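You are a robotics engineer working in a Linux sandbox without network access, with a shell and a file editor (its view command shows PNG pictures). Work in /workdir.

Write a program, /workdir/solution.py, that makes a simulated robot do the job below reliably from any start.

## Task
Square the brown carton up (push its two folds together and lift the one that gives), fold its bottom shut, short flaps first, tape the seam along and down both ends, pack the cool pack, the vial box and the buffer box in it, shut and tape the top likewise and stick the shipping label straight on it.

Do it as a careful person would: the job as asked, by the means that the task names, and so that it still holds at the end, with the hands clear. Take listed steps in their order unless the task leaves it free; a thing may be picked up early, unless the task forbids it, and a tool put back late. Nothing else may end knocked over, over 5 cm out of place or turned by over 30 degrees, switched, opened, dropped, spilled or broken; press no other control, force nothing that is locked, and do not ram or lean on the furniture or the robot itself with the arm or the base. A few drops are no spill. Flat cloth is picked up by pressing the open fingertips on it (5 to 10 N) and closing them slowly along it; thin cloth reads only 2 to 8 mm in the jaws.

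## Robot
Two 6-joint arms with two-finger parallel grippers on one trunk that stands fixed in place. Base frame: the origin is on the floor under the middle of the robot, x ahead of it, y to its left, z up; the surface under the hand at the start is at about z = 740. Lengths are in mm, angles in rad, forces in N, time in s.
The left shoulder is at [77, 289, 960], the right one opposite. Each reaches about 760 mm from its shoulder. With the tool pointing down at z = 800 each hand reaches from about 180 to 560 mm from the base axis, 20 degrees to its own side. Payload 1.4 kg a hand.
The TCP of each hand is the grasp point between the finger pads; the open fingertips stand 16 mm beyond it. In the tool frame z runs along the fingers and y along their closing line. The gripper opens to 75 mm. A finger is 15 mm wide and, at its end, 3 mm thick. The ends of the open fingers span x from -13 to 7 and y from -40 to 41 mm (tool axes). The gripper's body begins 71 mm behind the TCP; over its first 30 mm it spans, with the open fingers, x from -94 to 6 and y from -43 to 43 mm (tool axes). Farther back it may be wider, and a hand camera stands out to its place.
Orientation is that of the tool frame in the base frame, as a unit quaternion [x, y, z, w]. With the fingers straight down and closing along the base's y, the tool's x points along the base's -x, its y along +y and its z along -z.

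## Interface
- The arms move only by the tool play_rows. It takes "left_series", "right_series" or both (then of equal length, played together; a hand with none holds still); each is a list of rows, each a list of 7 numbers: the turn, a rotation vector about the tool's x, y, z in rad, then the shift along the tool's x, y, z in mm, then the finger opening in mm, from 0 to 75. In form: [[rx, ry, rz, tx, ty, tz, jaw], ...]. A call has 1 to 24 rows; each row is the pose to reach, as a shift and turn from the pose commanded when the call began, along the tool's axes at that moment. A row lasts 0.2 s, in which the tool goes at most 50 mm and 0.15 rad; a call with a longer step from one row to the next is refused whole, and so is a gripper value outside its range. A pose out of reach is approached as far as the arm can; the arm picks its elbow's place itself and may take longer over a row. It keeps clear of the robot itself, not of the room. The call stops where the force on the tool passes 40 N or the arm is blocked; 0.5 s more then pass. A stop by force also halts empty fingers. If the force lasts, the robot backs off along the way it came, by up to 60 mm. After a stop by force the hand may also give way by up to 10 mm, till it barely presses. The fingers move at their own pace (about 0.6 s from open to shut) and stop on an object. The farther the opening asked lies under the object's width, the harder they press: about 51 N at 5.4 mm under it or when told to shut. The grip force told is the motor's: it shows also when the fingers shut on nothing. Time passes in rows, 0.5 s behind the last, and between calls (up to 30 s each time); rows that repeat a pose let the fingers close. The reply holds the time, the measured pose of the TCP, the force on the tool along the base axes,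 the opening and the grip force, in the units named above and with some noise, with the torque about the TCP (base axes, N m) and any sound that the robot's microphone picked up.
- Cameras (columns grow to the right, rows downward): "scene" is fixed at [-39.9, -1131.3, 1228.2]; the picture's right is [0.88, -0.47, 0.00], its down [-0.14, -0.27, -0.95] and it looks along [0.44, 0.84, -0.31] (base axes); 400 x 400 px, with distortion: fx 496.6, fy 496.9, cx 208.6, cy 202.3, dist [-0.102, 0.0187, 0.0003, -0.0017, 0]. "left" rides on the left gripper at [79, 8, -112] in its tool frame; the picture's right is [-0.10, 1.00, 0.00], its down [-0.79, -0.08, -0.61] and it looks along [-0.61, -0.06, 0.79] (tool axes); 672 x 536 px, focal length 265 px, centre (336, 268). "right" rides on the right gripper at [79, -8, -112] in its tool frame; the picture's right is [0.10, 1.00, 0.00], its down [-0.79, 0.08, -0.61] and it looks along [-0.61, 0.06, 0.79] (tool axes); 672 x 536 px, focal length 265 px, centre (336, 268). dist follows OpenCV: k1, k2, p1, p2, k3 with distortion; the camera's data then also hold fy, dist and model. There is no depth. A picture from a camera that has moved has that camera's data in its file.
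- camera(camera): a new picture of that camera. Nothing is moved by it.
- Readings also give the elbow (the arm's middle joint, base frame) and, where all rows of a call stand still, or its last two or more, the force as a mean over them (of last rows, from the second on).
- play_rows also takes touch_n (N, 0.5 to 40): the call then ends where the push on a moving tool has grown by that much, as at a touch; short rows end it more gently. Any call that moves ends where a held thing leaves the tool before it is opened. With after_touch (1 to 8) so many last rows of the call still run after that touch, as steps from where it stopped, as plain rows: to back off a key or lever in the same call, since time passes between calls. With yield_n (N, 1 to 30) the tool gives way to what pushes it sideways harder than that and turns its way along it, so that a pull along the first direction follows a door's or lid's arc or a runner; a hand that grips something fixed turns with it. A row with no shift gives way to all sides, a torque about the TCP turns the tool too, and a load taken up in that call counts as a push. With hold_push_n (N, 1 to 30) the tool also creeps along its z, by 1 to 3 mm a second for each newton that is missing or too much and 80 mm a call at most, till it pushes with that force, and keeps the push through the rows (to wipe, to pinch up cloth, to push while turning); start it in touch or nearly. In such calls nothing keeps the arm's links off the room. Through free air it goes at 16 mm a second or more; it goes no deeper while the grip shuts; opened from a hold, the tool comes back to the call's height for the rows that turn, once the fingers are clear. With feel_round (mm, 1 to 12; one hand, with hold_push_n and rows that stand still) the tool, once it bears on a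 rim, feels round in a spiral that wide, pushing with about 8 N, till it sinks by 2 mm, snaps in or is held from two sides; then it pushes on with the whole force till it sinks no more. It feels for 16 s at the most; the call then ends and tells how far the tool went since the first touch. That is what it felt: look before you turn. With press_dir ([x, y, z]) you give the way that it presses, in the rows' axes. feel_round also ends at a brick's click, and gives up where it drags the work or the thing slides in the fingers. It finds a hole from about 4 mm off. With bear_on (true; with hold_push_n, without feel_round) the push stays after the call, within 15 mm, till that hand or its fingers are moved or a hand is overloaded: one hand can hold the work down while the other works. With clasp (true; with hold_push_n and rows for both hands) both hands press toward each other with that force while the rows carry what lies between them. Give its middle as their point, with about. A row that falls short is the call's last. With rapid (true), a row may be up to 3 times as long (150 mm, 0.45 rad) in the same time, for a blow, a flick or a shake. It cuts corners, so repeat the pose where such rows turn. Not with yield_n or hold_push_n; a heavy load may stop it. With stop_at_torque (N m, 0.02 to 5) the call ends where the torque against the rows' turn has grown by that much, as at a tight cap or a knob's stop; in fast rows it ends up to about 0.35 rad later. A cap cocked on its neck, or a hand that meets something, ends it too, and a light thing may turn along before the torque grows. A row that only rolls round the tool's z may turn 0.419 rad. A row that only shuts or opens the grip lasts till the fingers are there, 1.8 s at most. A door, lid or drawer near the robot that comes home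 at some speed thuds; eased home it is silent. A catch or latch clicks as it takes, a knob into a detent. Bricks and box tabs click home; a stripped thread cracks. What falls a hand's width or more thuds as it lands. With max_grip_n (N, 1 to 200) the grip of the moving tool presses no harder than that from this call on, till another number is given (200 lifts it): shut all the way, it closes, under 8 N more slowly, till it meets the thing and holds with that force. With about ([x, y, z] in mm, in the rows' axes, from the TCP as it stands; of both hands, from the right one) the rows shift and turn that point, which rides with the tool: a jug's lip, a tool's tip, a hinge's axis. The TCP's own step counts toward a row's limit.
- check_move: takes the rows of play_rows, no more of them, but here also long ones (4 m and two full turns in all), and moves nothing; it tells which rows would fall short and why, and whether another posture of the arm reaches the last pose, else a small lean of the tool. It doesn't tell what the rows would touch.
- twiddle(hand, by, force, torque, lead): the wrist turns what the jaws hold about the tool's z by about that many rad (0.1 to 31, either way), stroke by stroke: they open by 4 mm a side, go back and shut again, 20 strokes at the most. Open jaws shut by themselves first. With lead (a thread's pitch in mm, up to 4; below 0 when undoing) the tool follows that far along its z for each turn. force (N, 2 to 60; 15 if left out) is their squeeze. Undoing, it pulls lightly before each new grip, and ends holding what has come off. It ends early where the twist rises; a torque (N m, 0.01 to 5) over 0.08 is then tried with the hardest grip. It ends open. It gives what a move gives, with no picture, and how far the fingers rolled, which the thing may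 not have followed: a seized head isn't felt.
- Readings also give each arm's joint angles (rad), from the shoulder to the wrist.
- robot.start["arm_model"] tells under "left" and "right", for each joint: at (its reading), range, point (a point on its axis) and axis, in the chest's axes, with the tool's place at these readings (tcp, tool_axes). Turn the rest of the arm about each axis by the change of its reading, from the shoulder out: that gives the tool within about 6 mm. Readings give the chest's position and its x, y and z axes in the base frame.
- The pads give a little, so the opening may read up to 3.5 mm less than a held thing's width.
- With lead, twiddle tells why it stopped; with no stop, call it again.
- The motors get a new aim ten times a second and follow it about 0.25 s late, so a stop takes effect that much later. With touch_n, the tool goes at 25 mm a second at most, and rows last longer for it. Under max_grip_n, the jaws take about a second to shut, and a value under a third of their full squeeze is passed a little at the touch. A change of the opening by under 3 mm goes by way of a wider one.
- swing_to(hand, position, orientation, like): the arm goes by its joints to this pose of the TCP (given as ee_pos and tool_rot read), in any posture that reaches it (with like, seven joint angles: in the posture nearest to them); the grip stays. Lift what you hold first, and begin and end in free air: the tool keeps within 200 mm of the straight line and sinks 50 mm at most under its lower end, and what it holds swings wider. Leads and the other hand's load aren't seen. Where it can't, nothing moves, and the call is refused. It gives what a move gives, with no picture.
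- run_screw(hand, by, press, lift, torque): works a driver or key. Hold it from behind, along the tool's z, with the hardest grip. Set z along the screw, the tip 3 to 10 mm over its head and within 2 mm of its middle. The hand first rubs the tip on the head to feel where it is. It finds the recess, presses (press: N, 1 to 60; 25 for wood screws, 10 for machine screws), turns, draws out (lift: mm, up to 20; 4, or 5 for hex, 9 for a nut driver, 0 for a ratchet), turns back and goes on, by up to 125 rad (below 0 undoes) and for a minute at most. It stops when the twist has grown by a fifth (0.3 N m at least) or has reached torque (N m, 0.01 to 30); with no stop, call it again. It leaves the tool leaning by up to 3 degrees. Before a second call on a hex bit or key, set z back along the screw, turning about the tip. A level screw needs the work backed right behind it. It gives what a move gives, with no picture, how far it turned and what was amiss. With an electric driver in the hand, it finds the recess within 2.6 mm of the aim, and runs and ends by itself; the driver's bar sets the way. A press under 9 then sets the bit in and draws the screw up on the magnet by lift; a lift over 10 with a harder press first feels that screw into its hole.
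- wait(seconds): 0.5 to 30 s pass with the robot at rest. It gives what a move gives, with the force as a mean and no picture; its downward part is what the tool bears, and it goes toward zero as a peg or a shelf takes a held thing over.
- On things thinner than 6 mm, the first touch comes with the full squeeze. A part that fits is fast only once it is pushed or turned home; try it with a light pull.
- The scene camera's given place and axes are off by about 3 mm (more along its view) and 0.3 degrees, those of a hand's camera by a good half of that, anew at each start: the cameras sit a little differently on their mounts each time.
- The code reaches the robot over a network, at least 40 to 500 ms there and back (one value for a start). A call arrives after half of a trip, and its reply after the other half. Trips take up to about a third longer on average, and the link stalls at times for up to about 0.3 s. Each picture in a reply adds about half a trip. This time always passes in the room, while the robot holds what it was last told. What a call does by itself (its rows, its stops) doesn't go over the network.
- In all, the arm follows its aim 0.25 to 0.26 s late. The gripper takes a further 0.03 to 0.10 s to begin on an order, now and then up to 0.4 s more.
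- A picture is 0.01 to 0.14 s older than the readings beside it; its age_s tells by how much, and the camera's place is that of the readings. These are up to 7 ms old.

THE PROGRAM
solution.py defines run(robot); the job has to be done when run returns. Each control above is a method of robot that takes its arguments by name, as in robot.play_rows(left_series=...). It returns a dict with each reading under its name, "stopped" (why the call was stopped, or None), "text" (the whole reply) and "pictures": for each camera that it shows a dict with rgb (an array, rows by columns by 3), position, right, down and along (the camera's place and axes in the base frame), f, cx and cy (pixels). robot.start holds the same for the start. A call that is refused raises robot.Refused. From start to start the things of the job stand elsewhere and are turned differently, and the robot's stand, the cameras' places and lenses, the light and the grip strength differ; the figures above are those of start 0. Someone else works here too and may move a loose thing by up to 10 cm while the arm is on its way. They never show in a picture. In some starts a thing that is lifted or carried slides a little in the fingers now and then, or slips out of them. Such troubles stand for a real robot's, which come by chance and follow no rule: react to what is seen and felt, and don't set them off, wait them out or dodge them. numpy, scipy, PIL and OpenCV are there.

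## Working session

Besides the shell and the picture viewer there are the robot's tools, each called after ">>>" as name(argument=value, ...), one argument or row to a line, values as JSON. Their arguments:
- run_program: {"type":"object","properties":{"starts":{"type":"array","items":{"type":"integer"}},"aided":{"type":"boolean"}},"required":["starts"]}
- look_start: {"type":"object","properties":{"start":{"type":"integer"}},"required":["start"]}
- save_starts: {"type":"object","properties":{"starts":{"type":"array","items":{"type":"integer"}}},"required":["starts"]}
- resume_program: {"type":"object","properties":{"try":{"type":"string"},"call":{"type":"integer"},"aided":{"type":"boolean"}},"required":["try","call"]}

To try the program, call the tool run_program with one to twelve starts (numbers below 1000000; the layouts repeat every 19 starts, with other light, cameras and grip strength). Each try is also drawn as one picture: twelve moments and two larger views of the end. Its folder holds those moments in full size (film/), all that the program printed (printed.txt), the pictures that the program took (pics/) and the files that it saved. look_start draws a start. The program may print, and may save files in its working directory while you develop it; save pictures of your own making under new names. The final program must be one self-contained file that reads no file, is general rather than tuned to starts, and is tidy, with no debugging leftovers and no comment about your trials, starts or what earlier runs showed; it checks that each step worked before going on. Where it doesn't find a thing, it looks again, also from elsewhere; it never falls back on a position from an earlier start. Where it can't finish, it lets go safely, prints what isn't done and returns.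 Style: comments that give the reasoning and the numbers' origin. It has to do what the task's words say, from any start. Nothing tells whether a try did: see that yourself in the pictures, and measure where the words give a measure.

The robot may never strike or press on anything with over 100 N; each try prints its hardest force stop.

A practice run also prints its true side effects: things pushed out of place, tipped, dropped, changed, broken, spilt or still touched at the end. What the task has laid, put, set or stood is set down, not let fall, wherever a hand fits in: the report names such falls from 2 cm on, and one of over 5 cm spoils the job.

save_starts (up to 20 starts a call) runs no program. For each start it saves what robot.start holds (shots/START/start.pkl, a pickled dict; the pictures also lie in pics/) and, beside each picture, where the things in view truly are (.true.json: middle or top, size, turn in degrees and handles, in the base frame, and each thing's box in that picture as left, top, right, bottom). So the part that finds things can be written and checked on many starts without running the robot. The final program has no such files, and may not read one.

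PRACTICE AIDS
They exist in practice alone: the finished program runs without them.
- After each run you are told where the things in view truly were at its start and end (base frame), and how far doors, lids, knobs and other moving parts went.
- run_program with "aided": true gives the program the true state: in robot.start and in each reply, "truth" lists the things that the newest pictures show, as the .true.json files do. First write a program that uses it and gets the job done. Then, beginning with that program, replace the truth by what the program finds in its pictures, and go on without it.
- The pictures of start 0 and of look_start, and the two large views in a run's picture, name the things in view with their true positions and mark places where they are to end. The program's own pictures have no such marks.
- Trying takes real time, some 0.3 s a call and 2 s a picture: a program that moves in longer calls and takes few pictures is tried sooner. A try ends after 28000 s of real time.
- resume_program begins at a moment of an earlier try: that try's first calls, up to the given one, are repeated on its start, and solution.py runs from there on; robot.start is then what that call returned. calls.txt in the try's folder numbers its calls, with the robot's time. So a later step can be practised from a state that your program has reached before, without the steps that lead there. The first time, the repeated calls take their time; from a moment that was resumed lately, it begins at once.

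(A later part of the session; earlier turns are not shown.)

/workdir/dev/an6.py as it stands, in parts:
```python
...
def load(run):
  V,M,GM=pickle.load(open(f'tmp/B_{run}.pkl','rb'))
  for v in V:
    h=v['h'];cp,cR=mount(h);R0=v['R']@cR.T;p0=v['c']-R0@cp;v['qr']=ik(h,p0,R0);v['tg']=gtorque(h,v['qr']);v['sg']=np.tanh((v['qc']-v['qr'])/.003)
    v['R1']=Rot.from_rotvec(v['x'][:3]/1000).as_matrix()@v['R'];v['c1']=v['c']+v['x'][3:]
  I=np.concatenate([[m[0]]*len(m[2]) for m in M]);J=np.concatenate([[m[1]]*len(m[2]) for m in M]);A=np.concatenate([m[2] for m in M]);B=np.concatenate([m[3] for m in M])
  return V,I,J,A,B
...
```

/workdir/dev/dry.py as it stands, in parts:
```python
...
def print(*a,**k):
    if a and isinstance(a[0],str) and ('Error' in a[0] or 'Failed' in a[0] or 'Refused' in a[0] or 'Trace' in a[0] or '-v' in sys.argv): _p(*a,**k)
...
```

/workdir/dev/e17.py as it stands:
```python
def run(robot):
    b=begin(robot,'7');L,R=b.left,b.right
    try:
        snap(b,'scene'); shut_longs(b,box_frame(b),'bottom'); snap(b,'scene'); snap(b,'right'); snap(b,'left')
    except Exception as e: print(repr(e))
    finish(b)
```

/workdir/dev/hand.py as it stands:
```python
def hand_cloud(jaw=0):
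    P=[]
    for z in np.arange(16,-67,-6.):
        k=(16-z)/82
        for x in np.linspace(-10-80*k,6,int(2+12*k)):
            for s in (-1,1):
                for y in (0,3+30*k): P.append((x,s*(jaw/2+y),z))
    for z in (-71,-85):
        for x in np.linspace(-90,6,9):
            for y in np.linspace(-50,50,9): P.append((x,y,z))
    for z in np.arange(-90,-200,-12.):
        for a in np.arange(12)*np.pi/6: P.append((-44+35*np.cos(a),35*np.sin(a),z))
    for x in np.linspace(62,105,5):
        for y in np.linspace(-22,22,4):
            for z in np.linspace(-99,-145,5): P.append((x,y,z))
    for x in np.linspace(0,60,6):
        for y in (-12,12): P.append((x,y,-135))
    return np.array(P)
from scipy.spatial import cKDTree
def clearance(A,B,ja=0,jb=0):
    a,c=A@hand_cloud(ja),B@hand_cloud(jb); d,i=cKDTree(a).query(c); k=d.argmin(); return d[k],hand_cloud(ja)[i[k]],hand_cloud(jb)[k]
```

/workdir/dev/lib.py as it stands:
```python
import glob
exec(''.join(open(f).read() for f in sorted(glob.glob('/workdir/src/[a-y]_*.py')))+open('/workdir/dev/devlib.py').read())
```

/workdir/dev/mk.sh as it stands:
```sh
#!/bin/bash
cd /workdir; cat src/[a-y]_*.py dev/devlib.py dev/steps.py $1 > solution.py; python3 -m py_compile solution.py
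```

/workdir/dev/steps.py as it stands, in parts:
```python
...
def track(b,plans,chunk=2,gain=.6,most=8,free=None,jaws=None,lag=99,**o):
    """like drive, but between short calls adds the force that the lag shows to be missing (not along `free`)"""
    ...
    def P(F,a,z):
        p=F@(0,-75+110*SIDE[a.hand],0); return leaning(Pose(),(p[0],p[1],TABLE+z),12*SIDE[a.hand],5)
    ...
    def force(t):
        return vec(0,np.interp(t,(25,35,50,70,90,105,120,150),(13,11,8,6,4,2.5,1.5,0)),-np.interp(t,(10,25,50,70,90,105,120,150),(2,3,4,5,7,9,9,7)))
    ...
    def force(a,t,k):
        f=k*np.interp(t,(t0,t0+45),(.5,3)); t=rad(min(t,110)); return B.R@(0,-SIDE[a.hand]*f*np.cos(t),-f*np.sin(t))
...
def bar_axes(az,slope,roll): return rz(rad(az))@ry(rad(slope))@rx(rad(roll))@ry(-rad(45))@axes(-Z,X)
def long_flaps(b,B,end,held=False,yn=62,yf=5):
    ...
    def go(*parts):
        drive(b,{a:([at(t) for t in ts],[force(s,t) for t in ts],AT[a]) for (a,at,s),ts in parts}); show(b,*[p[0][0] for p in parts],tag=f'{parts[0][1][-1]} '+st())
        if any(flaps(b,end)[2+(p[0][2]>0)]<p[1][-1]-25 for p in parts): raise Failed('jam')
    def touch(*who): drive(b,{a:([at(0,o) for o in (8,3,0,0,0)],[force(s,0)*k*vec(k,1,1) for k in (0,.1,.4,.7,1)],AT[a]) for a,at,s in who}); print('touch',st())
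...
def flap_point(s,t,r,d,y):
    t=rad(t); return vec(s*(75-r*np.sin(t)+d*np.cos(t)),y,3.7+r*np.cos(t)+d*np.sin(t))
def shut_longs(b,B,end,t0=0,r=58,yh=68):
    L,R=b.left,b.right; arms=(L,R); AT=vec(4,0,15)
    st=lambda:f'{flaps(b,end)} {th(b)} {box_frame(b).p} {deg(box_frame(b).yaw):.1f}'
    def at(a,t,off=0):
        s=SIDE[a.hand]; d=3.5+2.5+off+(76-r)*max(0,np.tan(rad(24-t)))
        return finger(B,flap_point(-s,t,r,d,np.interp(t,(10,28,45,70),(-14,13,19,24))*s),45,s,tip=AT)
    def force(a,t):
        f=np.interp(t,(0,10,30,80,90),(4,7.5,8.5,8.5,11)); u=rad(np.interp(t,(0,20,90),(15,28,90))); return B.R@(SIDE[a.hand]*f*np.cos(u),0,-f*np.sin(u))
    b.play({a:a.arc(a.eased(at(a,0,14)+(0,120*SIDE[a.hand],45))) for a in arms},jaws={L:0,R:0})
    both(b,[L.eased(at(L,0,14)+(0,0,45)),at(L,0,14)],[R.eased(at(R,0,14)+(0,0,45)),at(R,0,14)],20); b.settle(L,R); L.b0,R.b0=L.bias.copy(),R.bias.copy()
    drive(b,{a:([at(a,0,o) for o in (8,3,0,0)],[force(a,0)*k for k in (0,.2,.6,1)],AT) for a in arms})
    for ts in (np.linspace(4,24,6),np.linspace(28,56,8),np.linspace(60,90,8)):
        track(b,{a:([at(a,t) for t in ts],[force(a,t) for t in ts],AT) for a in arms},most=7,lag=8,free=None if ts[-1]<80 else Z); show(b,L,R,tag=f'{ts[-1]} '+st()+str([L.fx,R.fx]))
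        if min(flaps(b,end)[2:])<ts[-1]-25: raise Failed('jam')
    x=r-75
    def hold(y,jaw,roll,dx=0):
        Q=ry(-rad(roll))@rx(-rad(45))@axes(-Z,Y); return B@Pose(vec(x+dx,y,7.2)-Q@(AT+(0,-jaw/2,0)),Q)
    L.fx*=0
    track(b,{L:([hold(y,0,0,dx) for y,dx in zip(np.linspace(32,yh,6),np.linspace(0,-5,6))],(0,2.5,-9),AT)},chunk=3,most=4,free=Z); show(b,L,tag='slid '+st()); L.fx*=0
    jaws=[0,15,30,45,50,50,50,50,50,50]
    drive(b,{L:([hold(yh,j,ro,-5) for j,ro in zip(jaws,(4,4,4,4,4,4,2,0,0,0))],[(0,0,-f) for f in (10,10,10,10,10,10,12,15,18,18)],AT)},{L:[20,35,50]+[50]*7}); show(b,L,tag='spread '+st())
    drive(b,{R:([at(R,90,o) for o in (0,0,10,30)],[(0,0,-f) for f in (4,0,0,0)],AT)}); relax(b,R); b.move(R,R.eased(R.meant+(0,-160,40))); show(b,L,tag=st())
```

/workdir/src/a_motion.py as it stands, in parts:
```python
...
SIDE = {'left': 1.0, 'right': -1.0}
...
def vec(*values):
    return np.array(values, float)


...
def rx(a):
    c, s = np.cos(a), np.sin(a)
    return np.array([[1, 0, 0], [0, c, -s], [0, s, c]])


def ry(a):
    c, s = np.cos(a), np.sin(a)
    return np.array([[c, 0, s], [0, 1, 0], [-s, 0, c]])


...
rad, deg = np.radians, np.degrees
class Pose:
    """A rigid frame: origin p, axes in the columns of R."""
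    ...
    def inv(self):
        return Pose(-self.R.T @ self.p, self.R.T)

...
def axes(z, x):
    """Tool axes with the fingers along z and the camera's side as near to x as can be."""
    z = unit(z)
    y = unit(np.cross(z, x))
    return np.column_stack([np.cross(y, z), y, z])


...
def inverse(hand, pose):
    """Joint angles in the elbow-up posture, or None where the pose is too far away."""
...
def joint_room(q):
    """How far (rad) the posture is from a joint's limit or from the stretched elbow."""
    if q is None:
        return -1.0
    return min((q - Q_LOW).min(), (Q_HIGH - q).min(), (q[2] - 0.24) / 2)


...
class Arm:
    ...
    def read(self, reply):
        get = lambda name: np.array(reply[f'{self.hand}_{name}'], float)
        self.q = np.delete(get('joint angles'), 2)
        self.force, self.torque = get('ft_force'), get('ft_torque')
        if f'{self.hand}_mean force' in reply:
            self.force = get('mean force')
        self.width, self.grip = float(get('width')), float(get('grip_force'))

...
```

>>> resume_program(
  try="037_start7",
  call=88,
  aided=true,
)

```text
start 7: the program ran to its end; ended at 231 s after 39 calls; force stops 0; side effects: sample carton front bottom is still touched; picture: runs/039_start7/film.png
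truly, at the start (base frame, mm): brown carton middle [415.0, 75.0, 742.0], turned -90.0 degrees; cool pack middle [554.0, 380.0, 752.0], turned 157.0 degrees; brown carton inside top [370.0, 75.0, 818.0], turned -90.0 degrees; vial box middle [370.0, 260.0, 760.0], turned -2.0 degrees; buffer box middle [502.0, 255.0, 758.0], turned -47.0 degrees; shipping label middle [600.0, -225.0, 815.0], turned -90.0 degrees; brown carton back bottom flap middle [326.0, -75.0, 751.0], turned to 0.0 degrees (shut 90.0, open 0.0); brown carton left bottom flap middle [330.0, 110.0, 748.0], turned to 0.0 degrees (shut 90.0, open 0.0); brown carton back wall middle [415.0, -75.0, 751.0], turned to 178.0 degrees (shut 90.0, open 0.0); brown carton front bottom flap middle [326.0, 75.0, 742.0], turned to 0.0 degrees (shut 90.0, open 0.0); brown carton left wall middle [415.0, 110.0, 748.0], turned to 2.0 degrees (shut 90.0, open 0.0); brown carton back top flap middle [504.0, -75.0, 751.0], turned to 0.0 degrees (shut 90.0, open 0.0); brown carton left top flap middle [500.0, 110.0, 748.0], turned to 0.0 degrees (shut 90.0, open 0.0); brown carton front top flap middle [504.0, 75.0, 742.0], turned to 0.0 degrees (shut 90.0, open 0.0); red tape gun middle [439.0, -351.0, 769.0], turned 10.0 degrees; label feeder middle [626.0, -225.0, 777.0], turned -90.0 degrees
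truly, at the end (base frame, mm): brown carton middle [317.0, 31.0, 866.0], turned -110.0 degrees; cool pack middle [554.0, 380.0, 752.0], turned 157.0 degrees; brown carton inside top [390.0, 5.0, 911.0], turned -110.0 degrees; vial box middle [300.0, 448.0, 760.0], turned 0.0 degrees; buffer box middle [429.0, 452.0, 758.0], turned 1.0 degrees; brown carton left bottom flap middle [412.0, 71.0, 913.0], turned to 90.2 degrees (shut 90.0, open 0.0); brown carton front bottom flap middle [353.0, 18.0, 917.0], turned to 90.3 degrees (shut 90.0, open 0.0); brown carton left wall middle [427.0, 107.0, 866.0], turned to 87.4 degrees (shut 90.0, open 0.0); brown carton back bottom flap middle [431.0, -17.0, 941.0], turned to 52.1 degrees (shut 90.0, open 0.0); brown carton back wall middle [460.0, -28.0, 866.0], turned to 92.6 degrees (shut 90.0, open 0.0); brown carton right bottom flap middle [365.0, -68.0, 913.0], turned to 90.9 degrees (shut 90.0, open 0.0); brown carton left top flap middle [427.0, 107.0, 781.0], turned to 0.0 degrees (shut 90.0, open 0.0); brown carton front top flap middle [318.0, 31.0, 778.0], turned to 1.4 degrees (shut 90.0, open 0.0); brown carton right wall middle [350.0, -104.0, 866.0], turned to 87.4 degrees (shut 90.0, open 0.0); brown carton back top flap middle [460.0, -28.0, 778.0], turned to -0.2 degrees (shut 90.0, open 0.0); brown carton right top flap middle [350.0, -104.0, 782.0], turned to -0.0 degrees (shut 90.0, open 0.0)
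truly, parts that move: brown carton back bottom flap turns from 90 (shut) to 0 (open) degrees: 0 at the start, 0 to 90.3 on the way, 52.1 at the end; brown carton left bottom flap turns from 90 (shut) to 0 (open) degrees: 0 at the start, 0 to 90.2 on the way, 90.2 at the end; brown carton back wall turns from 90 (shut) to 0 (open) degrees: 178 at the start, 90.6 to 178 on the way, 92.6 at the end; brown carton front bottom flap turns from 90 (shut) to 0 (open) degrees: 0 at the start, 0 to 90.4 on the way, 90.3 at the end; brown carton left wall turns from 90 (shut) to 0 (open) degrees: 2 at the start, 2 to 89.4 on the way, 87.4 at the end; brown carton back top flap turns from 90 (shut) to 0 (open) degrees: 0 at the start, -0.2 to 0 on the way, -0.2 at the end; brown carton left top flap turns from 90 (shut) to 0 (open) degrees: 0 at the start, 0 to 0 on the way, 0 at the end; brown carton front top flap turns from 90 (shut) to 0 (open) degrees: 0 at the start, -0.8 to 1.7 on the way, 1.4 at the end
#18 24.0 [89.7, 90.9, 14.0, 14.3] 87.4 [387.5  -1.5 913. ] -13.7[array([1.8, 0.7, 2.1]), array([-1.8, -3.6,  5.2])] l at [324.   12.6 985.1] off [-7.4 -1.  -0.5] turn [-0.4  2.2 -1.3] F [-6.9 -1.6  2.4] w 0.0 g 40 
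#18 24.0 [89.7, 90.9, 14.0, 14.3] 87.4 [387.5  -1.5 913. ] -13.7[array([1.8, 0.7, 2.1]), array([-1.8, -3.6,  5.2])] r at [449.6 -16.8 986. ] off [ 4.2 -1.2  0.6] turn [ 0.4 -1.5 -0.4] F [ 2.3  0.5 -3.1] w 0.1 g 44 
#27 56.0 [89.7, 90.9, 51.0, 55.4] 87.5 [390.5   1.  913. ] -20.1[array([-0.6, -1. ,  3.3]), array([0.3, 1.7, 3.5])] l at [362.3  27.4 970.2] off [ 4.3 -0.5  2.7] turn [-0.3 -0.7 -0.1] F [-3.7  1.2  6. ] w 0.0 g 40 
#27 56.0 [89.7, 90.9, 51.0, 55.4] 87.5 [390.5   1.  913. ] -20.1[array([-0.6, -1. ,  3.3]), array([0.3, 1.7, 3.5])] r at [415.4 -31.8 965. ] off [-3.3 -1.9 -2.4] turn [-0.6  1.2 -0.6] F [ 6.6 -1.7  5.7] w 0.1 g 44 
#31 90.0 [90.2, 90.9, 90.3, 90.3] 87.5 [388.   2. 913.] -19.9[array([-1.2,  2.5,  3.3]), array([0.7, 0.3, 3.5])] l at [368.5  27.4 932.7] off [-2.8 -3.4 -3.4] turn [-1.4  0.9 -1.1] F [ 3.3 -1.8 10.5] w 0.0 g 40 
#31 90.0 [90.2, 90.9, 90.3, 90.3] 87.5 [388.   2. 913.] -19.9[array([-1.2,  2.5,  3.3]), array([0.7, 0.3, 3.5])] r at [404.1 -30.2 932.4] off [-1.4  2.6 -3.6] turn [ 0.2 -0.2  0.2] F [-3.7 -2.1  5.3] w 0.1 g 44 
#33 slid [90.2, 90.9, 90.3, 90.3] 87.5 [388.   2. 913.] -19.9 l at [367.8  75.1 933.5] off [ 1.8  0.4 -0.1] turn [-0.2 -0.3  0.3] F [ 2.4 -1.7  9.1] w 0.0 g 40 
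#34 spread [90.2, 90.9, 90.4, 90.3] 87.4 [391.5   1.  913. ] -20.1 l at [386.6  69.8 930.9] off [-4.5 -5.  -2.7] turn [-1.2  1.2 -1.1] F [-3.3 -0.7 16.6] w 49.5 g 0 
#36 [90.2, 90.9, 90.3, 52.1] 87.4 [388.5   1.5 913. ] -20.0 l at [384.9  69.8 929.8] off [-6.1 -5.1 -3.8] turn [-1.6  2.5 -0.5] F [-2.8  0.  17.7] w 49.7 g 0
```

```bash
cd /workdir; cat > tmp/r1.py <<'E'
exec(open('/workdir/dev/lib.py').read()); exec(open('/workdir/dev/hand.py').read()); exec(open('/workdir/dev/steps.py').read())
AT=vec(4,0,15); r=57
def at(s,t,y,lean,out):
    Q=ry(-s*rad(out))@rx(-s*rad(lean))@axes(-Z,s*Y)
    return B@Pose(flap_point(-s,t,r,6,y*s)-Q@AT,Q)
for B in (Pose((390,0,913)),Pose((390,0,845))):
 for y in (0,6):
  for lean,out in ((45,15),(45,22),(38,22),(38,30),(30,30)):
    print(y,lean,out,['%.0f'%clearance(at(1,t,y,lean,out),at(-1,t,y,lean,out))[0] for t in (30,50,70,90)],['%.2f'%min(joint_room(inverse(h,at(SIDE[h],t,y,lean,out)+(0,0,dz)+(-SIDE[h]*dx,0,0))) for t,dz,dx in ((0,35,15),(0,0,15),(90,0,0))) for h in SIDE])
E
python3 tmp/r1.py
```

```text
0 45 15 ['68', '36', '13', '6'] ['0.87', '-1.00']
0 45 22 ['96', '63', '40', '29'] ['0.86', '-1.00']
0 38 22 ['89', '57', '35', '25'] ['0.86', '-1.00']
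0 38 30 ['96', '63', '40', '29'] ['0.86', '-1.00']
0 30 30 ['96', '63', '40', '29'] ['0.85', '-1.00']
6 45 15 ['71', '39', '16', '5'] ['0.87', '-1.00']
6 45 22 ['97', '65', '42', '32'] ['0.85', '-1.00']
6 38 22 ['92', '61', '38', '27'] ['0.86', '-1.00']
6 38 30 ['97', '65', '42', '32'] ['0.85', '-1.00']
6 30 30 ['97', '65', '42', '32'] ['0.86', '-1.00']
0 45 15 ['68', '36', '13', '6'] ['0.74', '-1.00']
0 45 22 ['96', '63', '40', '29'] ['0.65', '-1.00']
0 38 22 ['89', '57', '35', '25'] ['0.75', '-1.00']
0 38 30 ['96', '63', '40', '29'] ['0.66', '-1.00']
0 30 30 ['96', '63', '40', '29'] ['0.78', '-1.00']
6 45 15 ['71', '39', '16', '5'] ['0.72', '-1.00']
6 45 22 ['97', '65', '42', '32'] ['0.64', '-1.00']
6 38 22 ['92', '61', '38', '27'] ['0.74', '-1.00']
6 38 30 ['97', '65', '42', '32'] ['0.64', '-1.00']
6 30 30 ['97', '65', '42', '32'] ['0.76', '-1.00']
```

```bash
cd /workdir; cat > tmp/r1.py <<'E'
exec(open('/workdir/dev/lib.py').read()); exec(open('/workdir/dev/hand.py').read()); exec(open('/workdir/dev/steps.py').read())
AT=vec(4,0,15); r=57
def at(s,t,y,lean,out):
    Q=ry(-s*rad(out))@rx(-s*rad(lean))@axes(-Z,s*Y)
    return B@Pose(flap_point(-s,t,r,6,y*s)-Q@AT,Q)
for B in (Pose((380,0,913)),Pose((380,0,845))):
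 for y in (6,):
  for lean,on,of in ((45,30,0),(45,35,0),(45,35,8),(45,30,12),(50,35,0),(50,25,8),(38,35,8)):
    print(y,lean,on,of,['%.0f'%clearance(at(1,t,y,lean,on),at(-1,t,y,lean,of))[0] for t in (30,50,70,90)],['%.2f'%joint_room(inverse('right',at(-1,t,y,lean,of))) for t in (0,30,50,70,90)])
E
python3 tmp/r1.py
```

```text
6 45 30 0 ['68', '37', '16', '9'] ['0.44', '0.55', '0.62', '0.67', '0.72']
6 45 35 0 ['77', '47', '26', '16'] ['0.44', '0.55', '0.62', '0.67', '0.72']
6 45 35 8 ['95', '64', '42', '32'] ['0.29', '0.44', '0.53', '0.59', '0.64']
6 45 30 12 ['94', '64', '42', '32'] ['0.15', '0.33', '0.45', '0.55', '0.60']
6 50 35 0 ['85', '56', '37', '30'] ['0.50', '0.60', '0.66', '0.72', '0.76']
6 50 25 8 ['82', '52', '33', '26'] ['0.39', '0.51', '0.58', '0.64', '0.69']
6 38 35 8 ['88', '57', '35', '25'] ['0.06', '0.27', '0.39', '0.49', '0.57']
6 45 30 0 ['68', '37', '16', '9'] ['0.57', '0.66', '0.72', '0.77', '0.80']
6 45 35 0 ['77', '47', '26', '16'] ['0.57', '0.66', '0.72', '0.77', '0.80']
6 45 35 8 ['95', '64', '42', '32'] ['0.46', '0.57', '0.64', '0.69', '0.72']
6 45 30 12 ['94', '64', '42', '32'] ['0.40', '0.52', '0.59', '0.65', '0.68']
6 50 35 0 ['85', '56', '37', '30'] ['0.61', '0.70', '0.76', '0.80', '0.80']
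6 50 25 8 ['82', '52', '33', '26'] ['0.52', '0.62', '0.68', '0.73', '0.73']
6 38 35 8 ['88', '57', '35', '25'] ['0.38', '0.50', '0.57', '0.63', '0.66']
```

```bash
cd /workdir; python3 - <<'E'
s=open('dev/steps.py').read()
i=s.index("        s=SIDE[a.hand]; d=3.5+2.5+off+(76-r)"); j=s.index("    def force(a,t):\n        f=np.interp(t,(0,10,30,80,90)")
s=s[:i]+'''        s=SIDE[a.hand]; out=30 if s>0 else 12; d=3.5+2.5+off+(76-r)*max(0,np.tan(rad(24-out-t)))
        Q=ry(-s*rad(out))@rx(-s*rad(45))@axes(-Z,s*Y); return B@Pose(flap_point(-s,t,r,d,5*s)-Q@AT,Q)
'''+s[j:]
s=s.replace("track(b,{L:([hold(y,0,0,dx) for y,dx in zip(np.linspace(32,yh,6),np.linspace(0,-5,6))],(0,2.5,-9),AT)},chunk=3","track(b,{L:([hold(y,0,ro,dx) for y,dx,ro in zip(np.linspace(10,yh,9),np.linspace(0,-7,9),np.linspace(30,4,9))],(0,2.5,-9),AT)},chunk=3").replace("hold(yh,j,ro,-5)","hold(yh,j,ro,-7)")
s=s.replace("f=np.interp(t,(0,10,30,80,90),(4,7.5,8.5,8.5,11)); u=rad(np.interp(t,(0,20,90),(15,28,90)))","f=np.interp(t,(0,10,30,50,80,90),(4,7.5,8,7,7,11)); u=rad(np.interp(t,(0,20,50,90),(5,15,42,90)))")
open('dev/steps.py','w').write(s)
E
dev/mk.sh dev/e17.py; sed -i "s/raise Failed('jam')/pass/" solution.py; python3 dev/dry.py 037_start7 14 2>&1 | tail -20; dev/mk.sh dev/e17.py
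```

```text
Failed('left unreachable [ 317.6   10.7 1538.4]')
dry ok, t=33
```

>>> resume_program(
  try="037_start7",
  call=88,
  aided=true,
)

```text
start 7: the program ran to its end; ended at 215 s after 26 calls; force stops 1, the hardest at 40 N; side effects: sample carton back bottom is still touched; sample carton front bottom is still touched; picture: runs/040_start7/film.png
truly, at the start (base frame, mm): brown carton middle [415.0, 75.0, 742.0], turned -90.0 degrees; cool pack middle [554.0, 380.0, 752.0], turned 157.0 degrees; brown carton inside top [370.0, 75.0, 818.0], turned -90.0 degrees; vial box middle [370.0, 260.0, 760.0], turned -2.0 degrees; buffer box middle [502.0, 255.0, 758.0], turned -47.0 degrees; shipping label middle [600.0, -225.0, 815.0], turned -90.0 degrees; brown carton back bottom flap middle [326.0, -75.0, 751.0], turned to 0.0 degrees (shut 90.0, open 0.0); brown carton left bottom flap middle [330.0, 110.0, 748.0], turned to 0.0 degrees (shut 90.0, open 0.0); brown carton back wall middle [415.0, -75.0, 751.0], turned to 178.0 degrees (shut 90.0, open 0.0); brown carton front bottom flap middle [326.0, 75.0, 742.0], turned to 0.0 degrees (shut 90.0, open 0.0); brown carton left wall middle [415.0, 110.0, 748.0], turned to 2.0 degrees (shut 90.0, open 0.0); brown carton back top flap middle [504.0, -75.0, 751.0], turned to 0.0 degrees (shut 90.0, open 0.0); brown carton left top flap middle [500.0, 110.0, 748.0], turned to 0.0 degrees (shut 90.0, open 0.0); brown carton front top flap middle [504.0, 75.0, 742.0], turned to 0.0 degrees (shut 90.0, open 0.0); red tape gun middle [439.0, -351.0, 769.0], turned 10.0 degrees; label feeder middle [626.0, -225.0, 777.0], turned -90.0 degrees
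truly, at the end (base frame, mm): brown carton middle [310.0, -1.0, 866.0], turned -90.0 degrees; cool pack middle [554.0, 380.0, 752.0], turned 157.0 degrees; brown carton inside top [387.0, -1.0, 911.0], turned -90.0 degrees; vial box middle [300.0, 448.0, 760.0], turned 0.0 degrees; buffer box middle [429.0, 452.0, 758.0], turned 1.0 degrees; shipping label middle [600.0, -225.0, 815.0], turned -90.0 degrees; brown carton front bottom flap middle [348.0, -1.0, 919.0], turned to 86.5 degrees (shut 90.0, open 0.0); brown carton back bottom flap middle [426.0, -6.0, 923.0], turned to 80.5 degrees (shut 90.0, open 0.0); brown carton left bottom flap middle [385.0, 70.0, 913.0], turned to 89.7 degrees (shut 90.0, open 0.0); brown carton right bottom flap middle [389.0, -77.0, 913.0], turned to 90.9 degrees (shut 90.0, open 0.0); brown carton back wall middle [464.0, -6.0, 866.0], turned to 92.2 degrees (shut 90.0, open 0.0); brown carton left wall middle [387.0, 108.0, 866.0], turned to 87.8 degrees (shut 90.0, open 0.0); brown carton right wall middle [388.0, -115.0, 866.0], turned to 87.8 degrees (shut 90.0, open 0.0); brown carton front top flap middle [311.0, -1.0, 778.0], turned to 1.3 degrees (shut 90.0, open 0.0); brown carton left top flap middle [387.0, 108.0, 781.0], turned to 0.0 degrees (shut 90.0, open 0.0); label feeder middle [626.0, -225.0, 777.0], turned -90.0 degrees
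truly, parts that move: brown carton back bottom flap turns from 90 (shut) to 0 (open) degrees: 0 at the start, 0 to 80.5 on the way, 80.5 at the end; brown carton left bottom flap turns from 90 (shut) to 0 (open) degrees: 0 at the start, 0 to 89.8 on the way, 89.7 at the end; brown carton back wall turns from 90 (shut) to 0 (open) degrees: 178 at the start, 90.6 to 178 on the way, 92.2 at the end; brown carton front bottom flap turns from 90 (shut) to 0 (open) degrees: 0 at the start, 0 to 86.5 on the way, 86.5 at the end; brown carton left wall turns from 90 (shut) to 0 (open) degrees: 2 at the start, 2 to 89.4 on the way, 87.8 at the end; brown carton back top flap turns from 90 (shut) to 0 (open) degrees: 0 at the start, 0 to 0 on the way, 0 at the end; brown carton left top flap turns from 90 (shut) to 0 (open) degrees: 0 at the start, 0 to 0 on the way, 0 at the end; brown carton front top flap turns from 90 (shut) to 0 (open) degrees: 0 at the start, -0.8 to 1.3 on the way, 1.3 at the end
#14 24.0 [89.7, 90.9, 21.7, 19.6] 88.6 [388.5  -3.  913. ] 0.3[array([-1.3, -0.3,  0.2]), array([-2.6, -3. ,  1.4])] l at [324.4  11.7 983.4] off [-0.3  0.2 -0.3] turn [0.5 0.5 0.1] F [-6.8  1.   3.5] w 0.2 g 41 
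#14 24.0 [89.7, 90.9, 21.7, 19.6] 88.6 [388.5  -3.  913. ] 0.3[array([-1.3, -0.3,  0.2]), array([-2.6, -3. ,  1.4])] r at [452.2 -12.6 984.2] off [ 4.1  1.  -1. ] turn [ 0.7 -1.1 -0.5] F [ 7.  -0.2  2. ] w 0.0 g 0 
#21 56.0 [89.7, 90.9, 57.0, 64.7] 87.8 [387.5  -3.5 913. ] 0.3[array([-4.9,  3.6,  3.4]), array([4.2, 1.6, 3. ])] l at [355.5  11.9 966.2] off [4.1 0.3 0.6] turn [-0.2 -1.   0.4] F [ 1.3 -1.8  5.8] w 0.2 g 41 
#21 56.0 [89.7, 90.9, 57.0, 64.7] 87.8 [387.5  -3.5 913. ] 0.3[array([-4.9,  3.6,  3.4]), array([4.2, 1.6, 3. ])] r at [411.6 -17.7 962.8] off [-9.9 -4.  -4.4] turn [-1.1  2.7 -0.6] F [-0.7 -2.9  1.3] w 0.0 g 0 
Failed('left unreachable [ 319.2   11.5 1538.4]')
```

```bash
cd /workdir; sed -i 's/(76-r)\*max(0,np.tan(rad(24-out-t)))/(76-r)*np.tan(rad(max(0,24-out-t)))/; s/(4,7.5,8,7,7,11)/(4,7.5,7.5,5,5,11)/' dev/steps.py; dev/mk.sh dev/e17.py; sed -i "s/raise Failed('jam')/pass/" solution.py; python3 dev/dry.py 037_start7 14 2>&1 | tail -20; dev/mk.sh dev/e17.py
```

```text
dry ok, t=44
```

>>> resume_program(
  try="037_start7",
  call=88,
  aided=true,
)

```text
start 7: the program ran to its end; ended at 214 s after 25 calls; force stops 1, the hardest at 40 N; side effects: none; picture: runs/041_start7/film.png
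truly, at the start (base frame, mm): brown carton middle [415.0, 75.0, 742.0], turned -90.0 degrees; cool pack middle [554.0, 380.0, 752.0], turned 157.0 degrees; brown carton inside top [370.0, 75.0, 818.0], turned -90.0 degrees; vial box middle [370.0, 260.0, 760.0], turned -2.0 degrees; buffer box middle [502.0, 255.0, 758.0], turned -47.0 degrees; shipping label middle [600.0, -225.0, 815.0], turned -90.0 degrees; brown carton back bottom flap middle [326.0, -75.0, 751.0], turned to 0.0 degrees (shut 90.0, open 0.0); brown carton left bottom flap middle [330.0, 110.0, 748.0], turned to 0.0 degrees (shut 90.0, open 0.0); brown carton back wall middle [415.0, -75.0, 751.0], turned to 178.0 degrees (shut 90.0, open 0.0); brown carton front bottom flap middle [326.0, 75.0, 742.0], turned to 0.0 degrees (shut 90.0, open 0.0); brown carton left wall middle [415.0, 110.0, 748.0], turned to 2.0 degrees (shut 90.0, open 0.0); brown carton back top flap middle [504.0, -75.0, 751.0], turned to 0.0 degrees (shut 90.0, open 0.0); brown carton left top flap middle [500.0, 110.0, 748.0], turned to 0.0 degrees (shut 90.0, open 0.0); brown carton front top flap middle [504.0, 75.0, 742.0], turned to 0.0 degrees (shut 90.0, open 0.0); red tape gun middle [439.0, -351.0, 769.0], turned 10.0 degrees; label feeder middle [626.0, -225.0, 777.0], turned -90.0 degrees
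truly, at the end (base frame, mm): brown carton middle [365.0, 7.0, 866.0], turned -94.0 degrees; cool pack middle [554.0, 380.0, 752.0], turned 157.0 degrees; brown carton inside top [441.0, 2.0, 911.0], turned -94.0 degrees; vial box middle [300.0, 448.0, 760.0], turned 0.0 degrees; buffer box middle [429.0, 452.0, 758.0], turned 1.0 degrees; brown carton front bottom flap middle [368.0, 6.0, 955.0], turned to 4.7 degrees (shut 90.0, open 0.0); brown carton right bottom flap middle [438.0, -75.0, 913.0], turned to 90.8 degrees (shut 90.0, open 0.0); brown carton back bottom flap middle [499.0, -8.0, 951.0], turned to 29.0 degrees (shut 90.0, open 0.0); brown carton left bottom flap middle [444.0, 72.0, 913.0], turned to 89.6 degrees (shut 90.0, open 0.0); brown carton right wall middle [434.0, -113.0, 866.0], turned to 87.4 degrees (shut 90.0, open 0.0); brown carton back wall middle [518.0, -10.0, 866.0], turned to 92.6 degrees (shut 90.0, open 0.0); brown carton left wall middle [449.0, 110.0, 866.0], turned to 87.4 degrees (shut 90.0, open 0.0); brown carton front top flap middle [364.0, 7.0, 778.0], turned to -1.0 degrees (shut 90.0, open 0.0); brown carton left top flap middle [449.0, 110.0, 782.0], turned to 0.0 degrees (shut 90.0, open 0.0); leaflet middle [759.0, 70.0, 873.0], turned -90.0 degrees; red tape gun middle [439.0, -351.0, 769.0], turned 10.0 degrees
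truly, parts that move: brown carton back bottom flap turns from 90 (shut) to 0 (open) degrees: 0 at the start, 0 to 59.7 on the way, 29 at the end; brown carton left bottom flap turns from 90 (shut) to 0 (open) degrees: 0 at the start, 0 to 89.8 on the way, 89.6 at the end; brown carton back wall turns from 90 (shut) to 0 (open) degrees: 178 at the start, 88.9 to 178 on the way, 92.6 at the end; brown carton front bottom flap turns from 90 (shut) to 0 (open) degrees: 0 at the start, 0 to 17.5 on the way, 4.7 at the end; brown carton left wall turns from 90 (shut) to 0 (open) degrees: 2 at the start, 2 to 91.1 on the way, 87.4 at the end; brown carton back top flap turns from 90 (shut) to 0 (open) degrees: 0 at the start, 0 to 0 on the way, 0 at the end; brown carton left top flap turns from 90 (shut) to 0 (open) degrees: 0 at the start, 0 to 0 on the way, 0 at the end; brown carton front top flap turns from 90 (shut) to 0 (open) degrees: 0 at the start, -1 to 0.9 on the way, -1 at the end
#15 24.0 [89.7, 90.9, 13.6, 20.0] 89.2 [390.  -2. 913.] 0.5[array([-2.8,  0.3,  0.9]), array([-1.1, -2.8, -0.3])] l at [318.3  11.4 982.2] off [-6.4 -0.2 -1.5] turn [ 0.4  1.7 -0.6] F [-8.7  3.5  1.4] w 0.0 g 40 
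#15 24.0 [89.7, 90.9, 13.6, 20.0] 89.2 [390.  -2. 913.] 0.5[array([-2.8,  0.3,  0.9]), array([-1.1, -2.8, -0.3])] r at [452.7 -11.6 987. ] off [4.6 2.  1.8] turn [ 1.  -1.  -0.3] F [12.5  1.5  7.2] w 0.1 g 0 
#25 56.0 [89.6, 90.8, 4.7, 29.0] 87.4 [441.5  -1.5 913. ] -3.8[array([-4.5,  2. ,  5. ]), array([3.6, 0.1, 5.6])] l at [354.9  15.  958.5] off [ 3.5  3.4 -7.2] turn [1.3 0.4 0.7] F [ 1.5 -1.1 -0.4] w 0.0 g 40 
#25 56.0 [89.6, 90.8, 4.7, 29.0] 87.4 [441.5  -1.5 913. ] -3.8[array([-4.5,  2. ,  5. ]), array([3.6, 0.1, 5.6])] r at [420.8 -14.9 963.8] off [-0.7 -1.2 -3.4] turn [-0.4  0.6 -0.3] F [2.2 0.5 0.2] w 0.1 g 0 
Failed('jam')
```

```bash
cd /workdir; python3 - <<'E'
import pickle,numpy as np
np.set_printoptions(precision=1,suppress=True,linewidth=200)
for run in ('040_start7','041_start7'):
  log=pickle.load(open(f'runs/{run}/log.pkl','rb'))
  for i,d in enumerate(log):
    if d['call'][0]!='camera' and i>2:
      T={t['name']:t for t in d.get('truth') or []}
      print(i,d['call'][0][:5],d['t'],d['left_ee_pos'],d['left_ft_force'],d['right_ee_pos'],d['right_ft_force'],d['right_width'],T.get('brown carton',{}).get('centre'),[T[k]['now'] for k in T if 'bottom' in k and ('front' in k or 'back' in k)],d['stopped'] or '')
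      if d['stopped']: print(d['text'][:700])
  print()
E
```

```text
4 play_ 186.2 [283.9, 127.8, 1039.3] [2.4, 0.5, 2.6] [487.8, -132.0, 1040.0] [-10.1, 0.6, -4.0] 0.0 [311.0, 0.0, 866.0] [0.0, 0.2] 
5 play_ 189.3 [280.9, 4.7, 993.1] [1.6, 0.3, 3.4] [519.6, 7.4, 1015.1] [-3.6, 0.3, -2.9] 0.0 [311.0, 0.0, 866.0] [0.0, 0.2] 
6 play_ 190.5 [284.0, 1.3, 996.9] [-1.8, 2.2, -1.1] [513.4, 1.8, 977.0] [-4.7, 1.4, -6.7] 0.0 [311.0, 0.0, 866.0] [0.2, 0.0] 
7 play_ 191.6 [282.3, 4.5, 997.3] [0.6, -2.8, 1.9] [514.3, 3.7, 1001.3] [-24.5, -6.0, -16.0] 0.0 [311.0, 0.0, 866.0] [0.2, 0.0] 
8 play_ 192.8 [282.2, 4.4, 997.1] [0.7, 0.4, -0.3] [517.8, 5.6, 992.0] [9.0, 2.6, 2.6] 0.0 [311.0, 0.0, 866.0] [0.2, 0.0] stopped in row 2 (right hand): the force on the tool passed its limit at 40 N (the readings are from after the stop); the commanded pose is now the measured one
t: 192.8
left_ee_pos: [282.2, 4.4, 997.1]
left_tool_rot: [0.694, 0.551, -0.09, 0.454]
left_ft_force: [0.7, 0.4, -0.3]
left_ft_torque: [-0.03, 0.01, 0.01]
left_width: 0.2
left_grip_force: 40.6
left_joint angles: [0.96, -0.3, 0.0, 2.313, 0.171, 1.459, -0.782]
left_elbow: [26.0, 347.3, 1212.1]
right_ee_pos: [517.8, 5.6, 992.0]
right_tool_rot: [0.644, -0.627, -0.32, -0.299]
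right_ft_force: [9.0, 2.6, 2.6]
right_ft_torque: [-0.1, 0.04, 0.01]
right_width: 0.0
right_grip_force: 0.1
right_joint angles: [0.412, 0.976, 0.0, 0.476, 1.262, 0.745, -0.995]
right_elbow: [280.1, -207.9, 1108.3]
right joints allow a turn about the tool's z of: [0.0, -1.047]
chest position: [-0.0, 0.0, 960.1]
chest axes: [[1.
9 swing 193.8 [282.2, 4.4, 997.1] [1.0, -0.1, -0.3] [518.7, 6.2, 999.3] [-8.9, -3.1, -3.7] 0.0 [311.0, 0.0, 866.0] [0.2, 0.0] 
10 play_ 195.6 [304.3, 6.5, 997.8] [-5.8, 2.4, -3.2] [465.2, -6.0, 993.2] [10.3, 1.8, 4.2] 0.0 [314.0, 0.0, 866.0] [2.7, 3.0] 
11 play_ 196.8 [312.4, 6.6, 996.8] [-7.6, 3.5, -1.6] [460.2, -4.2, 997.1] [13.7, 1.5, 2.9] 0.0 [313.0, 0.0, 866.0] [11.1, 9.8] 
12 play_ 198.0 [316.1, 6.2, 995.8] [-8.7, 3.5, 0.1] [455.0, -4.7, 996.4] [13.2, 1.9, 4.7] 0.0 [312.0, -1.0, 866.0] [14.6, 13.8] 
13 play_ 199.3 [320.6, 5.9, 993.8] [-9.0, 3.2, 1.1] [452.1, -4.3, 995.9] [14.4, 1.7, 4.9] 0.0 [312.0, -1.0, 866.0] [19.7, 15.7] 
14 play_ 200.5 [321.5, 5.1, 993.3] [-6.8, 1.0, 3.5] [447.7, -6.0, 994.7] [7.0, -0.2, 2.0] 0.0 [312.0, -1.0, 866.0] [21.7, 19.6] 
15 play_ 201.7 [323.6, 3.4, 986.7] [-8.8, 2.8, 4.4] [436.9, -7.4, 989.2] [10.4, 1.6, 4.5] 0.0 [311.0, -1.0, 866.0] [26.1, 31.8] 
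16 play_ 202.9 [330.6, 2.5, 982.0] [-9.2, 1.0, 3.1] [430.7, -7.6, 985.1] [8.8, 0.0, 4.1] 0.0 [311.0, -1.0, 866.0] [35.8, 39.2] 
17 play_ 204.1 [344.7, 4.2, 981.5] [-6.8, 2.6, 3.7] [419.9, -8.0, 981.6] [12.7, 1.6, 5.3] 0.0 [310.0, -1.0, 866.0] [48.2, 49.4] 
18 play_ 205.3 [352.2, 5.7, 976.4] [-2.7, -0.4, 7.6] [403.6, -10.9, 970.4] [8.3, 2.0, 5.0] 0.0 [311.0, -1.0, 866.0] [56.5, 65.6] 
19 play_ 206.5 [352.3, 5.7, 976.1] [-1.8, -0.5, 5.8] [404.2, -10.9, 970.2] [2.3, -0.7, 3.7] 0.0 [311.0, -1.0, 866.0] [56.9, 65.6] 
20 play_ 207.7 [352.3, 5.7, 975.9] [-4.3, 0.4, 3.8] [405.3, -10.8, 971.1] [-1.3, -1.3, 1.4] 0.0 [311.0, -1.0, 866.0] [57.1, 65.1] 
21 play_ 208.9 [352.4, 5.6, 976.1] [1.3, -1.8, 5.8] [406.4, -9.9, 971.5] [-0.7, -2.9, 1.3] 0.0 [311.0, -1.0, 866.0] [57.0, 64.7] 
22 play_ 210.1 [354.5, 5.3, 971.1] [-1.7, 0.2, 7.2] [422.8, -2.3, 970.8] [6.7, 1.4, 3.3] 0.0 [311.0, -1.0, 866.0] [58.7, 61.7] 
23 play_ 211.3 [354.8, 5.8, 970.5] [-2.7, -1.9, 4.5] [421.2, -2.8, 970.4] [3.3, 1.1, 2.1] 0.0 [310.0, -1.0, 866.0] [58.8, 62.6] 
24 play_ 212.5 [353.9, 5.7, 968.1] [-1.3, 0.0, 5.6] [416.5, -5.0, 970.6] [7.3, 1.2, 4.0] 0.0 [310.0, -1.0, 866.0] [61.1, 64.2] 
25 play_ 213.8 [351.3, 6.6, 955.2] [-3.3, 0.3, 6.9] [411.9, -7.4, 961.9] [6.9, 0.6, 5.7] 0.0 [310.0, -1.0, 866.0] [75.5, 70.5] 
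26 play_ 215.0 [353.9, 6.9, 945.6] [-0.9, -0.4, 7.6] [408.1, -7.8, 952.5] [6.4, 0.8, 6.4] 0.0 [310.0, -1.0, 866.0] [86.5, 80.5] 

4 play_ 186.2 [284.8, 128.7, 1039.1] [3.0, 0.6, 3.3] [487.6, -131.9, 1040.3] [-10.4, 1.1, -5.0] 0.1 [311.0, 0.0, 866.0] [0.0, 0.2] 
5 play_ 189.1 [282.1, 4.9, 993.7] [0.5, 0.9, 3.4] [510.3, 2.8, 1008.9] [-10.2, -2.4, -5.9] 0.1 [311.0, 0.0, 866.0] [0.0, 0.2] 
6 play_ 190.3 [282.1, 3.6, 996.1] [1.8, -2.3, 0.7] [520.8, 4.5, 1004.9] [-12.1, -1.7, -7.4] 0.1 [311.0, 0.0, 866.0] [0.2, 0.0] 
7 play_ 191.2 [282.4, 4.0, 995.8] [1.7, -0.2, 0.2] [520.8, 5.7, 973.8] [11.0, 3.7, 1.2] 0.1 [311.0, 0.0, 866.0] [0.2, 0.0] stopped in row 1 (right hand): the force on the tool passed its limit at 40 N (the readings are from after the stop); the commanded pose is now the measured one
t: 191.2
left_ee_pos: [282.4, 4.0, 995.8]
left_tool_rot: [0.695, 0.553, -0.09, 0.451]
left_ft_force: [1.7, -0.2, 0.2]
left_ft_torque: [-0.07, 0.0, 0.0]
left_width: 0.0
left_grip_force: 41.2
left_joint angles: [0.96, -0.293, 0.0, 2.306, 0.18, 1.461, -0.78]
left_elbow: [30.9, 344.2, 1213.1]
right_ee_pos: [520.8, 5.7, 973.8]
right_tool_rot: [0.641, -0.633, -0.324, -0.287]
right_ft_force: [11.0, 3.7, 1.2]
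right_ft_torque: [0.0, 0.06, 0.02]
right_width: 0.1
right_grip_force: 0.1
right_joint angles: [0.41, 1.019, 0.0, 0.459, 1.264, 0.747, -0.998]
right_elbow: [284.8, -199.5, 1096.2]
right joints allow a turn about the tool's z of: [0.0, -1.047]
chest position: [0.1, 0.0, 960.1]
chest axes: [[1.0, 
8 swing 192.2 [282.5, 4.0, 995.9] [-0.9, -0.1, 0.1] [523.0, 7.0, 979.8] [4.7, 1.3, 2.4] 0.1 [311.0, 0.0, 866.0] [0.2, 0.0] 
9 play_ 193.4 [281.9, 3.7, 995.8] [-0.7, 1.7, -1.7] [521.3, 5.9, 975.1] [-10.3, -4.6, -2.5] 0.1 [311.0, 0.0, 866.0] [0.2, 0.0] 
10 play_ 195.2 [306.0, 7.5, 997.3] [-4.8, 3.2, -2.7] [462.5, -7.2, 989.8] [11.8, 2.3, 3.3] 0.1 [318.0, 1.0, 866.0] [2.4, 2.8] 
11 play_ 196.5 [314.4, 8.0, 996.5] [-4.1, 1.8, 0.9] [460.0, -4.0, 1000.7] [12.4, 2.1, 6.5] 0.1 [316.0, 0.0, 866.0] [10.3, 10.8] 
12 play_ 197.7 [313.3, 7.1, 996.4] [-4.5, 2.9, -3.5] [460.0, -3.4, 1000.1] [14.2, 1.4, 5.2] 0.1 [315.0, 0.0, 866.0] [9.8, 12.0] 
13 play_ 198.9 [310.6, 5.0, 996.1] [-3.5, 1.6, -1.8] [459.1, -4.3, 999.5] [2.0, -2.1, 1.3] 0.1 [314.0, -1.0, 866.0] [8.8, 11.3] 
14 play_ 200.1 [311.4, 5.5, 996.0] [-7.2, 3.7, 0.3] [454.3, -4.3, 999.4] [12.7, 1.4, 5.3] 0.1 [313.0, -1.0, 866.0] [9.7, 14.3] 
15 play_ 201.3 [315.1, 4.6, 992.2] [-8.7, 3.5, 1.4] [448.3, -4.9, 997.3] [12.5, 1.5, 7.2] 0.1 [313.0, -1.0, 866.0] [13.6, 20.0] 
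16 play_ 202.6 [320.1, 1.7, 987.3] [-9.8, 2.4, 1.9] [437.1, -4.9, 989.1] [10.0, 1.8, 4.8] 0.1 [317.0, -3.0, 866.0] [15.3, 36.6] 
17 play_ 203.8 [322.4, 1.8, 986.6] [-11.2, 4.0, 1.7] [434.9, -5.6, 986.9] [6.7, 1.9, 3.1] 0.1 [317.0, -3.0, 866.0] [17.5, 40.2] 
18 play_ 205.0 [327.0, 5.1, 986.8] [-5.1, -0.5, 4.2] [428.6, -8.8, 986.5] [6.1, 0.5, 2.7] 0.1 [322.0, 1.0, 866.0] [17.4, 48.1] 
19 play_ 206.2 [333.6, 10.0, 987.7] [-7.5, 1.6, 0.3] [425.5, -10.4, 988.1] [2.5, 0.1, 1.0] 0.1 [332.0, 7.0, 866.0] [14.5, 52.6] 
20 play_ 207.4 [337.0, 9.2, 980.1] [-5.4, 1.8, 2.2] [428.0, -10.0, 985.7] [7.5, 0.0, 4.5] 0.2 [339.0, 9.0, 866.0] [12.1, 55.9] 
21 play_ 208.6 [338.0, 5.5, 975.0] [-6.6, 1.3, 1.7] [427.2, -9.9, 981.8] [8.1, 1.5, 4.2] 0.2 [341.0, 6.0, 866.0] [11.8, 59.7] 
22 play_ 209.8 [354.1, 10.6, 967.4] [-0.9, -0.8, 3.4] [409.2, -10.6, 963.8] [3.9, 1.0, 0.6] 0.1 [364.0, 7.0, 866.0] [4.7, 29.0] 
23 play_ 211.0 [353.7, 10.2, 967.2] [1.3, -1.7, 1.3] [407.8, -11.4, 963.4] [-1.8, -1.4, -2.3] 0.1 [365.0, 7.0, 866.0] [4.7, 29.0] 
24 play_ 212.2 [352.7, 8.9, 967.7] [2.4, -1.9, 0.1] [412.8, -9.4, 969.8] [-0.5, -0.4, -2.7] 0.1 [365.0, 7.0, 866.0] [4.7, 29.0] 
25 play_ 213.4 [352.5, 8.9, 967.9] [1.5, -1.1, -0.4] [416.1, -7.8, 973.0] [2.2, 0.5, 0.2] 0.1 [365.0, 7.0, 866.0] [4.7, 29.0] 
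```

```bash
cd /workdir; cat > tmp/r1.py <<'E'
exec(open('/workdir/dev/lib.py').read()); exec(open('/workdir/dev/hand.py').read()); exec(open('/workdir/dev/steps.py').read())
ON=vec(-37,0,-11)
def near(t,yn,off=0):
    Q=bar_axes(-135,np.interp(t,(30,65,88),(15,12,4)),np.interp(t,(50,80),(35,28))); return B@Pose(flap_point(-1,t,75.8,2,yn)+(-off*.3,0,off-2)-Q@ON,Q)
def far(t,yf,s,bk,off=0):
    Q=ry(-rad(bk))@rx(rad(s))@axes(-Z,-Y); P=vec(6,-14,-12); P[1]*=np.sign((Q@(0,1,0))[2])
    if t==0: print(P,end=' ')
    return B@Pose(flap_point(1,t,75.8,2,yf)+(off*.3,0,off)-Q@P,Q)
for B in (Pose((385,0,913)),Pose((385,0,845))):
 for yn,yf in ((62,0),(62,-15)):
  for s,bk in ((30,46),(40,43),(45,42)):
    print(yn,yf,s,bk,['%.0f'%clearance(near(t,yn),far(t,yf,s,bk))[0] for t in (1,20,45,60,78)],['%.2f'%joint_room(inverse('right',far(t,yf,s,bk,o))) for t,o in ((0,40),(1,0),(45,0),(80,0))],(B.inv()@far(78,yf,s,bk)@hand_cloud())[:,2].min())
E
python3 tmp/r1.py
```

```text
[  6.  14. -12.] 62 0 30 46 ['26', '10', '2', '3', '3'] ['0.67', '0.76', '0.87', '0.91'] 12.484168887656045
[  6.  14. -12.] 62 0 40 43 ['39', '27', '16', '11', '6'] ['0.69', '0.78', '0.90', '0.84'] 13.230999031913363
[  6.  14. -12.] 62 0 45 42 ['48', '36', '23', '16', '10'] ['0.71', '0.80', '0.92', '0.81'] 9.757163568661479
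[  6.  14. -12.] 62 -15 30 46 ['40', '23', '13', '12', '11'] ['0.69', '0.78', '0.89', '0.87'] 12.484168887656045
[  6.  14. -12.] 62 -15 40 43 ['54', '40', '29', '24', '19'] ['0.71', '0.80', '0.92', '0.80'] 13.230999031913363
[  6.  14. -12.] 62 -15 45 42 ['62', '49', '37', '30', '23'] ['0.73', '0.82', '0.94', '0.77'] 9.757163568661479
[  6.  14. -12.] 62 0 30 46 ['26', '10', '2', '3', '3'] ['0.77', '0.84', '0.92', '0.80'] 12.484168887656045
[  6.  14. -12.] 62 0 40 43 ['39', '27', '16', '11', '6'] ['0.80', '0.87', '0.86', '0.73'] 13.230999031913363
[  6.  14. -12.] 62 0 45 42 ['48', '36', '23', '16', '10'] ['0.81', '0.88', '0.83', '0.70'] 9.757163568661479
[  6.  14. -12.] 62 -15 30 46 ['40', '23', '13', '12', '11'] ['0.80', '0.86', '0.87', '0.75'] 12.484168887656045
[  6.  14. -12.] 62 -15 40 43 ['54', '40', '29', '24', '19'] ['0.82', '0.89', '0.82', '0.69'] 13.230999031913363
[  6.  14. -12.] 62 -15 45 42 ['62', '49', '37', '30', '23'] ['0.83', '0.90', '0.79', '0.66'] 9.757163568661479
```

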